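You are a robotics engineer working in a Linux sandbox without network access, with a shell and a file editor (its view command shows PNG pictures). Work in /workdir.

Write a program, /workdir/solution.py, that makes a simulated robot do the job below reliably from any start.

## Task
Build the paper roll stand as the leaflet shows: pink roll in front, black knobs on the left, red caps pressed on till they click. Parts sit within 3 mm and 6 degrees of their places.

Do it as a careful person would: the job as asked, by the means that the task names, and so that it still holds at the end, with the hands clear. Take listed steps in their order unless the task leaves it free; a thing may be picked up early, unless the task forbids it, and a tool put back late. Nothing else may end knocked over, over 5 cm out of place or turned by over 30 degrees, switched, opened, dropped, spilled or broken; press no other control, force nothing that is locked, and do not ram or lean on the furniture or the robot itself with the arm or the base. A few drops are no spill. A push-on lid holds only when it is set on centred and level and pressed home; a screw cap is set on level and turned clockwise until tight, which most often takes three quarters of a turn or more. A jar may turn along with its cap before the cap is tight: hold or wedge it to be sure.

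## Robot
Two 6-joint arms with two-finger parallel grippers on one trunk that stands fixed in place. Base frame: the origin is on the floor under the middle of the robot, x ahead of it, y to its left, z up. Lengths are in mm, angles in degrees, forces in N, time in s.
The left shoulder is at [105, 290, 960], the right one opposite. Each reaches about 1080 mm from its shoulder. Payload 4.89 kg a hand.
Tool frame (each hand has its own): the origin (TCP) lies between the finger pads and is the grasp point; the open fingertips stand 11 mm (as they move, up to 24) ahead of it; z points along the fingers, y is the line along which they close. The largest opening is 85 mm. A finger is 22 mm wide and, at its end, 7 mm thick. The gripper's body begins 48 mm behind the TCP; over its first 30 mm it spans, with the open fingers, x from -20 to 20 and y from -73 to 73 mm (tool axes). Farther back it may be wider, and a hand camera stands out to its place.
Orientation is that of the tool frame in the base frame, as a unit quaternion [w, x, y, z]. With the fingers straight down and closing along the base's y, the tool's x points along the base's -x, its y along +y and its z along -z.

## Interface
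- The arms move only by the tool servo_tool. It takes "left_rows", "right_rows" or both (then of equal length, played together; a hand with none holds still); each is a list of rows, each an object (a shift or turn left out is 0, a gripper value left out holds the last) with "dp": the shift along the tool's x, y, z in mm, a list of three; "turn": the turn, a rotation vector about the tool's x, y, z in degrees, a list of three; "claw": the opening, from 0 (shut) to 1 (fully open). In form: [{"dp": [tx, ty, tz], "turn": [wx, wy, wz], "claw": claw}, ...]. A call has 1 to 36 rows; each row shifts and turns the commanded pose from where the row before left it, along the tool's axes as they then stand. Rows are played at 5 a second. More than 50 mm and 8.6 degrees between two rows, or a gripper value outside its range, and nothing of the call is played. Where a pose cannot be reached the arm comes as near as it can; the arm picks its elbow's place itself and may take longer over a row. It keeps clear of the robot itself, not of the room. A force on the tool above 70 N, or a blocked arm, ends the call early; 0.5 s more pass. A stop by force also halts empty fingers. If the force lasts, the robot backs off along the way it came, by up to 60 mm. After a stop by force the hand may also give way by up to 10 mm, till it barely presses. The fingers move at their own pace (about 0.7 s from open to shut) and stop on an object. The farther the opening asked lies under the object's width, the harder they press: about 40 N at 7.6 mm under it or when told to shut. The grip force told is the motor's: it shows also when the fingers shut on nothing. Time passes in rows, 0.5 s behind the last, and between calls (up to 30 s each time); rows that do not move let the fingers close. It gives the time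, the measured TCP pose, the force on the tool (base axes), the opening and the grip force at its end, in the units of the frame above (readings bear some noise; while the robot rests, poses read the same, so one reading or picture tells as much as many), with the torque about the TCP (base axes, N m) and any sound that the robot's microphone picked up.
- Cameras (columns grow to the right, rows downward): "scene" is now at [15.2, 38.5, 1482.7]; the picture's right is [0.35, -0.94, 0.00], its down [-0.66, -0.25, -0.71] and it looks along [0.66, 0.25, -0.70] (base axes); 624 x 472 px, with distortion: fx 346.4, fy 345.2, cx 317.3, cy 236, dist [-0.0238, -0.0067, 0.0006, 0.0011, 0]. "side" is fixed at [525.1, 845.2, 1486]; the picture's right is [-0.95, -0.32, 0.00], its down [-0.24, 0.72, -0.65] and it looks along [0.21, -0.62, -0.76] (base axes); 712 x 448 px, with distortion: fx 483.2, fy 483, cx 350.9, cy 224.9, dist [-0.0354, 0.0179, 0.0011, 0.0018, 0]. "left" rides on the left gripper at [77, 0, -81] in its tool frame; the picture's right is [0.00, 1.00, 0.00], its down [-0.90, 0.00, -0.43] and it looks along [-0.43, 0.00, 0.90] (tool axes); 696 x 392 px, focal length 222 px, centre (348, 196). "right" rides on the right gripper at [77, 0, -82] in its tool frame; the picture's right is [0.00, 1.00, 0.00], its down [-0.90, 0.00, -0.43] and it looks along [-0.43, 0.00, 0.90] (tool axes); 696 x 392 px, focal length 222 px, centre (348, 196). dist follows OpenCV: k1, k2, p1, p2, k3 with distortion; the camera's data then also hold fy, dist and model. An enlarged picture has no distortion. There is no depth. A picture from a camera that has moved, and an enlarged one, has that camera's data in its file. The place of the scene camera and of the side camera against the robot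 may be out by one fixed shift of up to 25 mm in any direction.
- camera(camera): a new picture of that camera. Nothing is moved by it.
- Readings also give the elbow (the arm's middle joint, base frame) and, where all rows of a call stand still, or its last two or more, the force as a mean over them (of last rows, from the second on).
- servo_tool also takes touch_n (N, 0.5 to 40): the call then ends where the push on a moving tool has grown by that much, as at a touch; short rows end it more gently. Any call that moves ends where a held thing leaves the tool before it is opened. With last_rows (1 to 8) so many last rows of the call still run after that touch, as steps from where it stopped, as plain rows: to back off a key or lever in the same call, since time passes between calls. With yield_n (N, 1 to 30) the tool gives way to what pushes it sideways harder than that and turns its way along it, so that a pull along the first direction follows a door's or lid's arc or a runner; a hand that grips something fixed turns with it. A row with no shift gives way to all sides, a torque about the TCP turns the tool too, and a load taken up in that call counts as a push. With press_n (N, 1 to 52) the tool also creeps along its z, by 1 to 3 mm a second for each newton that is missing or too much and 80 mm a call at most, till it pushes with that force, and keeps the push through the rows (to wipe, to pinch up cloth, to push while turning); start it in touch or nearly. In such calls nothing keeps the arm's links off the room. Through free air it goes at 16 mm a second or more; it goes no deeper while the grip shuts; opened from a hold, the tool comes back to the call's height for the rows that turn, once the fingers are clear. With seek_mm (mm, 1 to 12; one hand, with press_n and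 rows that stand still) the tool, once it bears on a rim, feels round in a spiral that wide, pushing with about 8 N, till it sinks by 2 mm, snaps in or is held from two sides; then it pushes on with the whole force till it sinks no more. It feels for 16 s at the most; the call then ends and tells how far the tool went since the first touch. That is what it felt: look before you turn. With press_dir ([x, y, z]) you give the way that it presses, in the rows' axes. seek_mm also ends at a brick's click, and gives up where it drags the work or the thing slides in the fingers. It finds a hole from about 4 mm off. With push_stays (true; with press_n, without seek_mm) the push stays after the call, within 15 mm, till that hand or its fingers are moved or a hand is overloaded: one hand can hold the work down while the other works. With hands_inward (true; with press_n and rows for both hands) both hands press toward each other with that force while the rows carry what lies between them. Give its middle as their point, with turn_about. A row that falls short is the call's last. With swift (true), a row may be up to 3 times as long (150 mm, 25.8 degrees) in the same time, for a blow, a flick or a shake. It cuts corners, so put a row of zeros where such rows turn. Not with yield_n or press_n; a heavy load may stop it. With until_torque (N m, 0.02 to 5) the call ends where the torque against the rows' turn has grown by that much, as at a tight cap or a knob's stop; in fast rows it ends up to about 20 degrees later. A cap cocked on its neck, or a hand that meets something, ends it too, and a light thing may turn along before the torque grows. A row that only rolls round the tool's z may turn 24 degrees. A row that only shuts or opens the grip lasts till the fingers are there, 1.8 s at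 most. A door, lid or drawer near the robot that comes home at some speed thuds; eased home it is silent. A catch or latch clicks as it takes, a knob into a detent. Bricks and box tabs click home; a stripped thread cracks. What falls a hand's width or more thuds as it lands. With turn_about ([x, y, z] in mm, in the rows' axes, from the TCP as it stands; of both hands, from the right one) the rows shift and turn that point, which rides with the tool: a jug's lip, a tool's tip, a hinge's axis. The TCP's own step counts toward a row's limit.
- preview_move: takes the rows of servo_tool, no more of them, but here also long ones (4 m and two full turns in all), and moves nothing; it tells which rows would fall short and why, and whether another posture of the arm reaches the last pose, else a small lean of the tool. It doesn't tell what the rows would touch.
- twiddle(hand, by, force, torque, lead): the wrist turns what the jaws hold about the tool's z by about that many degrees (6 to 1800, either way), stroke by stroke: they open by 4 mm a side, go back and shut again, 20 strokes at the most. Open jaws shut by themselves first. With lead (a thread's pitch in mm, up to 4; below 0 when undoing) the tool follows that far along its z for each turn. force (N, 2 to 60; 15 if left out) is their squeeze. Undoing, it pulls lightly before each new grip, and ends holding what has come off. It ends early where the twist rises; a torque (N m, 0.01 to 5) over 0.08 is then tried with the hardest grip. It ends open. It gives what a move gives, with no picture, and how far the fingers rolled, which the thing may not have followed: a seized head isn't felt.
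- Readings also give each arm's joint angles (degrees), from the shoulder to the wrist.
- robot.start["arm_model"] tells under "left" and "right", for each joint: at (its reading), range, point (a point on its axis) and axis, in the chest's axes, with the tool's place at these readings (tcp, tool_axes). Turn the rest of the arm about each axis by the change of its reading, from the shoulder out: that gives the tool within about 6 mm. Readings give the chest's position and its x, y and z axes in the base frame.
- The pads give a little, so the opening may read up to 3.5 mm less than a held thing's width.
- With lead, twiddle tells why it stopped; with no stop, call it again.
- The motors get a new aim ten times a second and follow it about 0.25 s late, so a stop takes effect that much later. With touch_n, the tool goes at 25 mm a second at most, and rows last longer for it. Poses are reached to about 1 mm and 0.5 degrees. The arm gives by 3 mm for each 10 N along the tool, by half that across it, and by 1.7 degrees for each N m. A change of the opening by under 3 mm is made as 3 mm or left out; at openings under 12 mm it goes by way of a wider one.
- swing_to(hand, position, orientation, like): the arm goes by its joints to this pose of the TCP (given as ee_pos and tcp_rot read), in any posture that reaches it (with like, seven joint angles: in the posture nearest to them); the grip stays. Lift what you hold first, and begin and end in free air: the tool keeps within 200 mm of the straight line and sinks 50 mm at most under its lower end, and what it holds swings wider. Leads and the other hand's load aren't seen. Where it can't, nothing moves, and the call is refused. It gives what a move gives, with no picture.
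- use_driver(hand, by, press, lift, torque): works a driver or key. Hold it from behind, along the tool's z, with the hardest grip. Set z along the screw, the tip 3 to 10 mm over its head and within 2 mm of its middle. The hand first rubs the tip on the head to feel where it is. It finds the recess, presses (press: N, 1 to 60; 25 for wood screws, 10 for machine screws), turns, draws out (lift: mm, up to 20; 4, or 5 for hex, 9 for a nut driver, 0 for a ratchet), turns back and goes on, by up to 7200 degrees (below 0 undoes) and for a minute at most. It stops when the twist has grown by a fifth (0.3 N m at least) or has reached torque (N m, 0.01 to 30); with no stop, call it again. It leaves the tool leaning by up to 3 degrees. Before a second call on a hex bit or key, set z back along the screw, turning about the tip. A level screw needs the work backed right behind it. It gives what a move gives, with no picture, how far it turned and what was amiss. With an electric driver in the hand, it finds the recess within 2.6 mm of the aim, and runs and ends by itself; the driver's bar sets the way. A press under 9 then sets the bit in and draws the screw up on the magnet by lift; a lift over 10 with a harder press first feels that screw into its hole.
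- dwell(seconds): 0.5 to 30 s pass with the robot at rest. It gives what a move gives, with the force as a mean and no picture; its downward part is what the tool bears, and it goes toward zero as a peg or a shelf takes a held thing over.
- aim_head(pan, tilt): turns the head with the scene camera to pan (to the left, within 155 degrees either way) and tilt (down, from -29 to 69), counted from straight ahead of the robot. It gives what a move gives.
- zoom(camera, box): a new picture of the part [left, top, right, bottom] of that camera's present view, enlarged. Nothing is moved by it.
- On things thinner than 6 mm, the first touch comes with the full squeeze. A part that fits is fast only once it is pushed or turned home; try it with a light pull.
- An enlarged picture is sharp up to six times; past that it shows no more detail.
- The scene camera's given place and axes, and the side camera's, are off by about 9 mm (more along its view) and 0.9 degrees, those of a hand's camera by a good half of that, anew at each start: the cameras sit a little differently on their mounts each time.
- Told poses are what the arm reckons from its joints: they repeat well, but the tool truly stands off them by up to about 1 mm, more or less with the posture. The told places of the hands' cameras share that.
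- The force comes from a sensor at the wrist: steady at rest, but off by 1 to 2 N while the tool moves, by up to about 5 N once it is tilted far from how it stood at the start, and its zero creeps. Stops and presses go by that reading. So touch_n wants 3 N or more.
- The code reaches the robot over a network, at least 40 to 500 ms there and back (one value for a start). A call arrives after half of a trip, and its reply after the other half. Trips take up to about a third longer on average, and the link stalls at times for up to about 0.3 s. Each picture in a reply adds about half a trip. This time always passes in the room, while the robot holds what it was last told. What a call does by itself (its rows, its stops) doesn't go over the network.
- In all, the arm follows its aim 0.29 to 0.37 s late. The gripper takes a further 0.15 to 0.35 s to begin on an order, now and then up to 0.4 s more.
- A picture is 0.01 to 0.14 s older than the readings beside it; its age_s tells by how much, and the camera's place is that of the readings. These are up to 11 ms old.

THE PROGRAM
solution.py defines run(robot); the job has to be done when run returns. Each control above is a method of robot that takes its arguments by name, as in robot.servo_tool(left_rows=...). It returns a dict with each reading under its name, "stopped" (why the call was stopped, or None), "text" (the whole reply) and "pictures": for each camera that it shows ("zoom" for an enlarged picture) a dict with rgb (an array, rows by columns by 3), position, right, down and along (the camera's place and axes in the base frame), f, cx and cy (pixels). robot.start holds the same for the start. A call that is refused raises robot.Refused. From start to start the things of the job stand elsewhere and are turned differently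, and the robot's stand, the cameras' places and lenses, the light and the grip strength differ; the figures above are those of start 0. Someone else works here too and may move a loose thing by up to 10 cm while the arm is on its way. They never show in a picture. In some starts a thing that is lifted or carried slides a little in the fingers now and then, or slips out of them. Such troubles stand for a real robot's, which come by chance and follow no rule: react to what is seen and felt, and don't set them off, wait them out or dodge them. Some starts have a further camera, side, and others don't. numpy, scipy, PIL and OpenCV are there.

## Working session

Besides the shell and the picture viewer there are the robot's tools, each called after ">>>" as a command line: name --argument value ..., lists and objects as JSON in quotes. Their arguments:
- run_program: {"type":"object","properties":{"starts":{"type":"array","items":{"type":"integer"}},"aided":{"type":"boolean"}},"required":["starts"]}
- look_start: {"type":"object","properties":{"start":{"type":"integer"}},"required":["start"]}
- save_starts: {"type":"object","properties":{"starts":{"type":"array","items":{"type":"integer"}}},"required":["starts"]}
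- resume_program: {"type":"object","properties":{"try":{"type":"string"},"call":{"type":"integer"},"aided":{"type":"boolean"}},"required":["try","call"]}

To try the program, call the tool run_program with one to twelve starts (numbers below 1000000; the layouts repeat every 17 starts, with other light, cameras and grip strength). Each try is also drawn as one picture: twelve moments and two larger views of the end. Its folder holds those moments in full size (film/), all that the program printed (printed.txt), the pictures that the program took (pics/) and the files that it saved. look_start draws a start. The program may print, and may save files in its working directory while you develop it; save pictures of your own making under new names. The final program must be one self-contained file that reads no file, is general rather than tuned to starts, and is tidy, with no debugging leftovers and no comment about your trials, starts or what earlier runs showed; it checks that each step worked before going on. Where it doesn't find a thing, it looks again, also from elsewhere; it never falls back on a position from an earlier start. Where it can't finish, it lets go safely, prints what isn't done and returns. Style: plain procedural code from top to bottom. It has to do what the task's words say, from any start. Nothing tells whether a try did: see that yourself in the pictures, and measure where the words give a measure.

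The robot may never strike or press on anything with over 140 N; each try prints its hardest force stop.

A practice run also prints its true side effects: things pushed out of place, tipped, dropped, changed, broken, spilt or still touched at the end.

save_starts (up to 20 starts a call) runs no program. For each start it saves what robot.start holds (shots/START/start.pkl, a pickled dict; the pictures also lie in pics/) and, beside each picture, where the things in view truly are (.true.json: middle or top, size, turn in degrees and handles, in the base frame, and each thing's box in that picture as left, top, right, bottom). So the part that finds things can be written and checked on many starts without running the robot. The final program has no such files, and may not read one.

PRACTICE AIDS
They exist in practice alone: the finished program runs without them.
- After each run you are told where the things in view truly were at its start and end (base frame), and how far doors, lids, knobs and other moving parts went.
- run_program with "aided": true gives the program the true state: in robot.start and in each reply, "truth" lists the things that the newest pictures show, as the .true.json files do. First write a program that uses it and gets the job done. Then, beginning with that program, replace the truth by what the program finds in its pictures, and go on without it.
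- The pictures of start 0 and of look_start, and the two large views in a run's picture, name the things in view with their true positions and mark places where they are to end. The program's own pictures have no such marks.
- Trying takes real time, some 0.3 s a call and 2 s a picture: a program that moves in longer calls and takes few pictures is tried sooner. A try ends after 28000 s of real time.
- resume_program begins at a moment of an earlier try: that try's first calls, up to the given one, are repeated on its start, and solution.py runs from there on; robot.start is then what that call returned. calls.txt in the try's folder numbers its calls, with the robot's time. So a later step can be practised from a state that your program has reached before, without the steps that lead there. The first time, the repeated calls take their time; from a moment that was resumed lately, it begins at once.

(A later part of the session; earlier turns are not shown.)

View /workdir/pics/odd034.png

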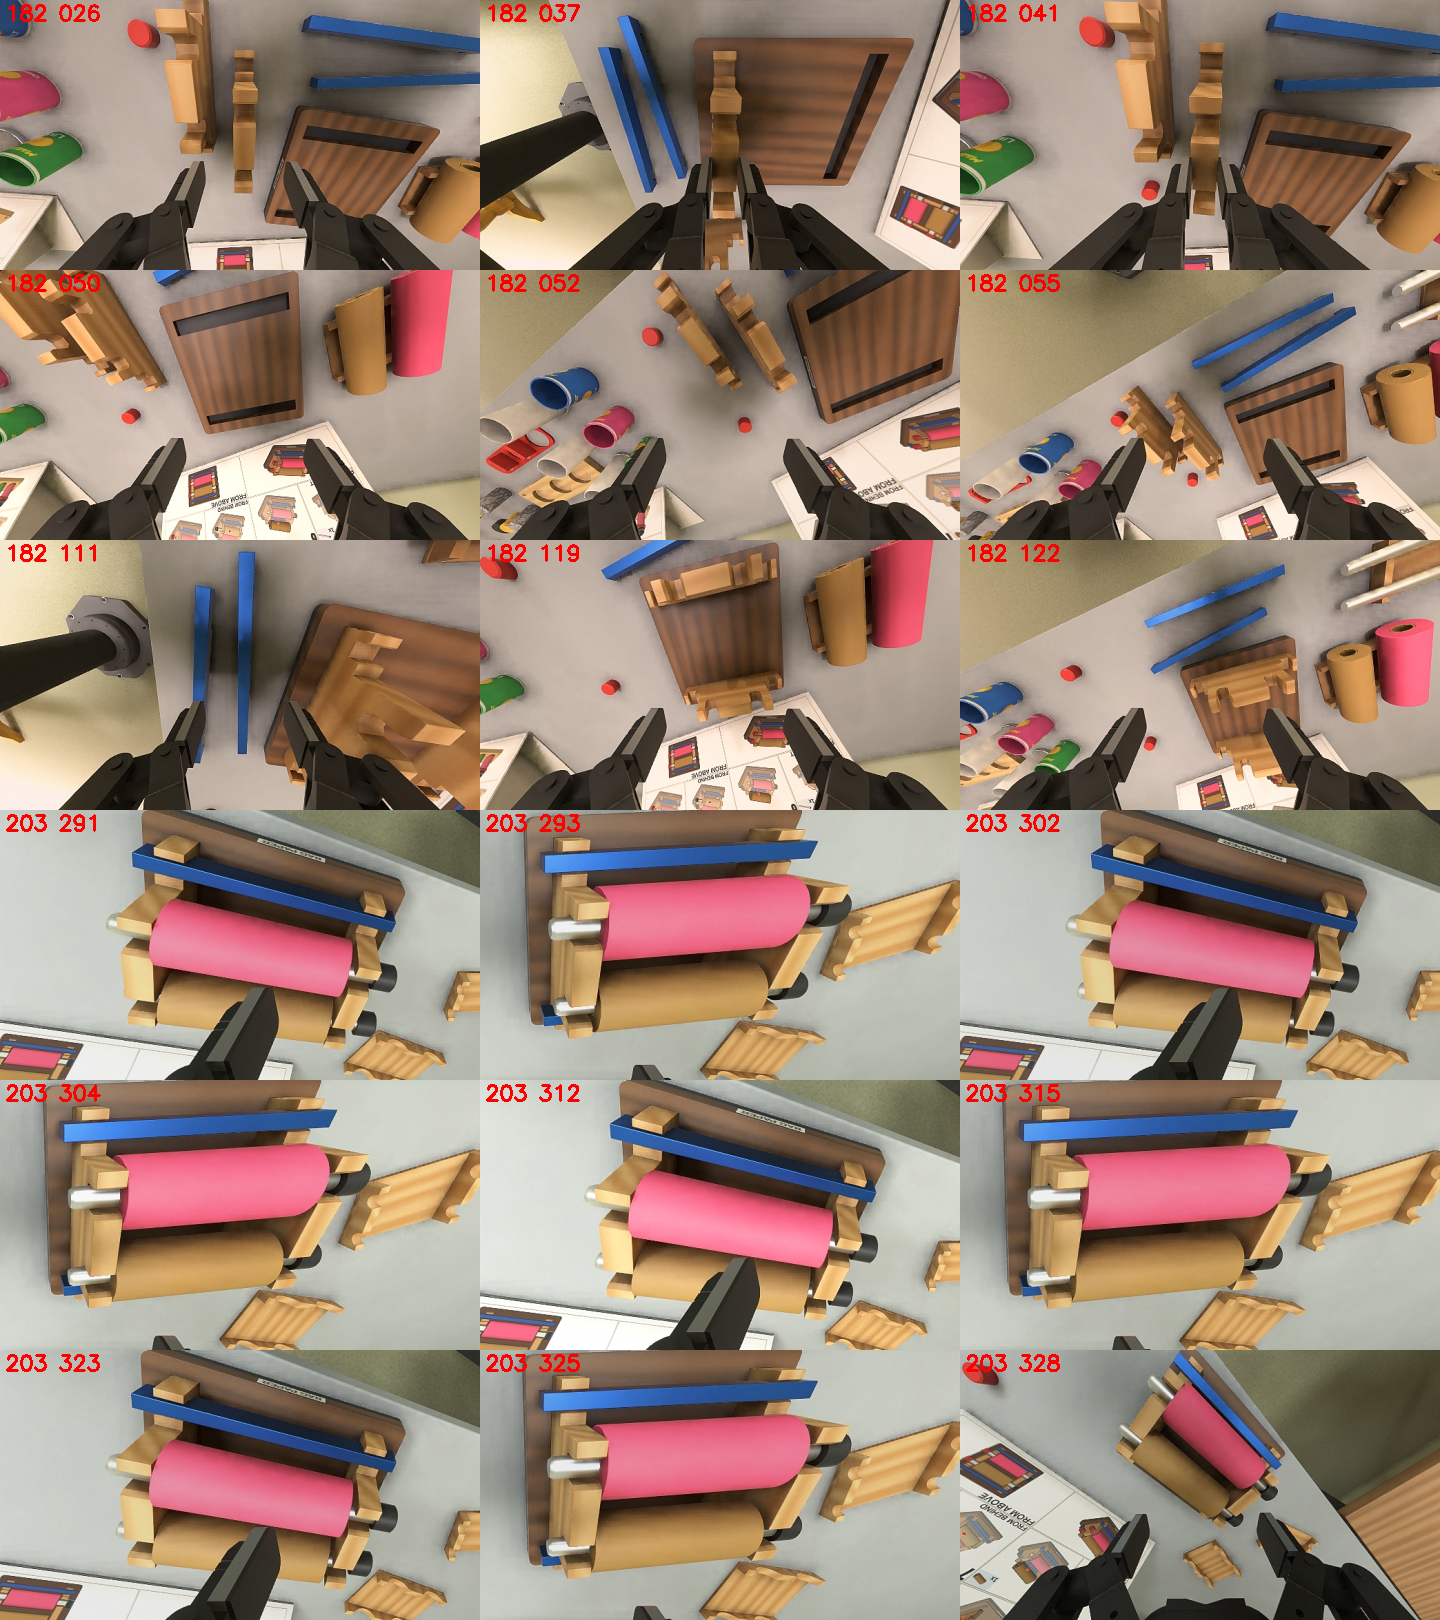

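```bash
cd /workdir && cmp solution.py runs/033_start170/solution.py && cmp solution.py runs/034_start203/solution.py && echo same && grep -n -E "^import|^from" solution.py && grep -c -E "DEV|pickle|truth|open\(" solution.py; grep -n "  # " solution.py | cut -c1-150; cat runs/03[34]_start*/printed.txt | sort | uniq -c | sort -rn
```

```text
same
9:import itertools
11:import cv2
12:import numpy as np
13:from scipy.ndimage import map_coordinates
14:from scipy.spatial import ConvexHull
15:from scipy.spatial.transform import Rotation
0
22:W = {}  # what is known in this run: the robot, its readings, the parts
128:POST = 50.7  # the width of the post between a side's slots
130:SIDE_X, SIDE_Z = 83, 10  # the places of the parts in the stand's frame
227:NEAREST = 300  # of the wrist to the shoulder's axis
417:ON_TABLE = np.eye(6)[[0, 1, 5]]  # freedoms of a fit: shifts along, then turns about the three axes
422:FINE = (5, 3.5, 2.5, 1.5, 1, 1)  # how far a fit looks for edges, round by round
703:COLOURS = {  # hue from, hue to, least saturation, with the table taken as grey
706:CORE = {  # points well inside a part, where a picture must show its colour; the first is its middle
714:LIES = {  # the ways a part can rest on the table, each with the turn after which it looks the same
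722:SPINS = {'side': range(0, 91, 15), 'bar': range(0, 181, 45)}  # about its long axis, of a part that lies on others
723:TILTS = {  # of that axis
726:GOOD_FIT = {  # the least share of a part's edges that the pictures must show
849:    if kind == 'spindle':  # the gloss and the shadow along the shaft mislead about its heading
912:FACE = np.array([[(middle + x, -100, z) for x in range(-26, 27, 2) for z in range(13, 22)]  # the label and its flanks
914:SURVEY = [  # rounds of looking: by how much a fit may be worse, and the hand's places as counted from the base
1032:    if kind == 'bar':  # it is seen edge on, so a slide counts only if it shows clearly
1188:SPINDLE_GRIP = 60  # from the knob
1422:    if name not in W['lost'] and (pose_of(name) - T)[2, 3] > 4:  # the arm may give way after a touch
1628:PROBES = {'side': (0,), 'bar': (0, 2, -2, 4, -4, 6, -6)}  # shifts along the stand at which a part is tried
1744:FORK_SLANT = 31  # between a bar and the line of the fingers when both touch it
1921:KNOB_GAP = 31  # between the knob and the roll while the two are carried
1922:LANE = skin([box(-320, 110, -14, 14, -14, 14), box(-70, 70, -40, 40, -14, 34)], 8)  # the room that threading takes
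2094:        freedom = [0] + [5] * (gap > 50) + [2] * (not on_table(roll))  # it can sit askew or bear the roll
2270:ATTEMPTS = 10  # at each step
     24 The stand is built.
      2 hang_rolls: pink roll slipped out of the fingers
      2 hang_rolls: brown roll slipped out of the fingers
      2 build_in: side 1 slipped out of the fingers
      1 press_cap: cap 2 is not where it was
      1 press_cap: cap 1 is not where it was
      1 hang_rolls: spindle 2 does not go home
      1 build_in: the fingers met something on their way to bar 1
      1 build_in: side 1 is not seen as it should lie in the fingers
      1 build_in: bar 2 slipped out of the fingers
      1 build_in: bar 2 is not where it was
      1 bring_within_reach: the grip missed
```

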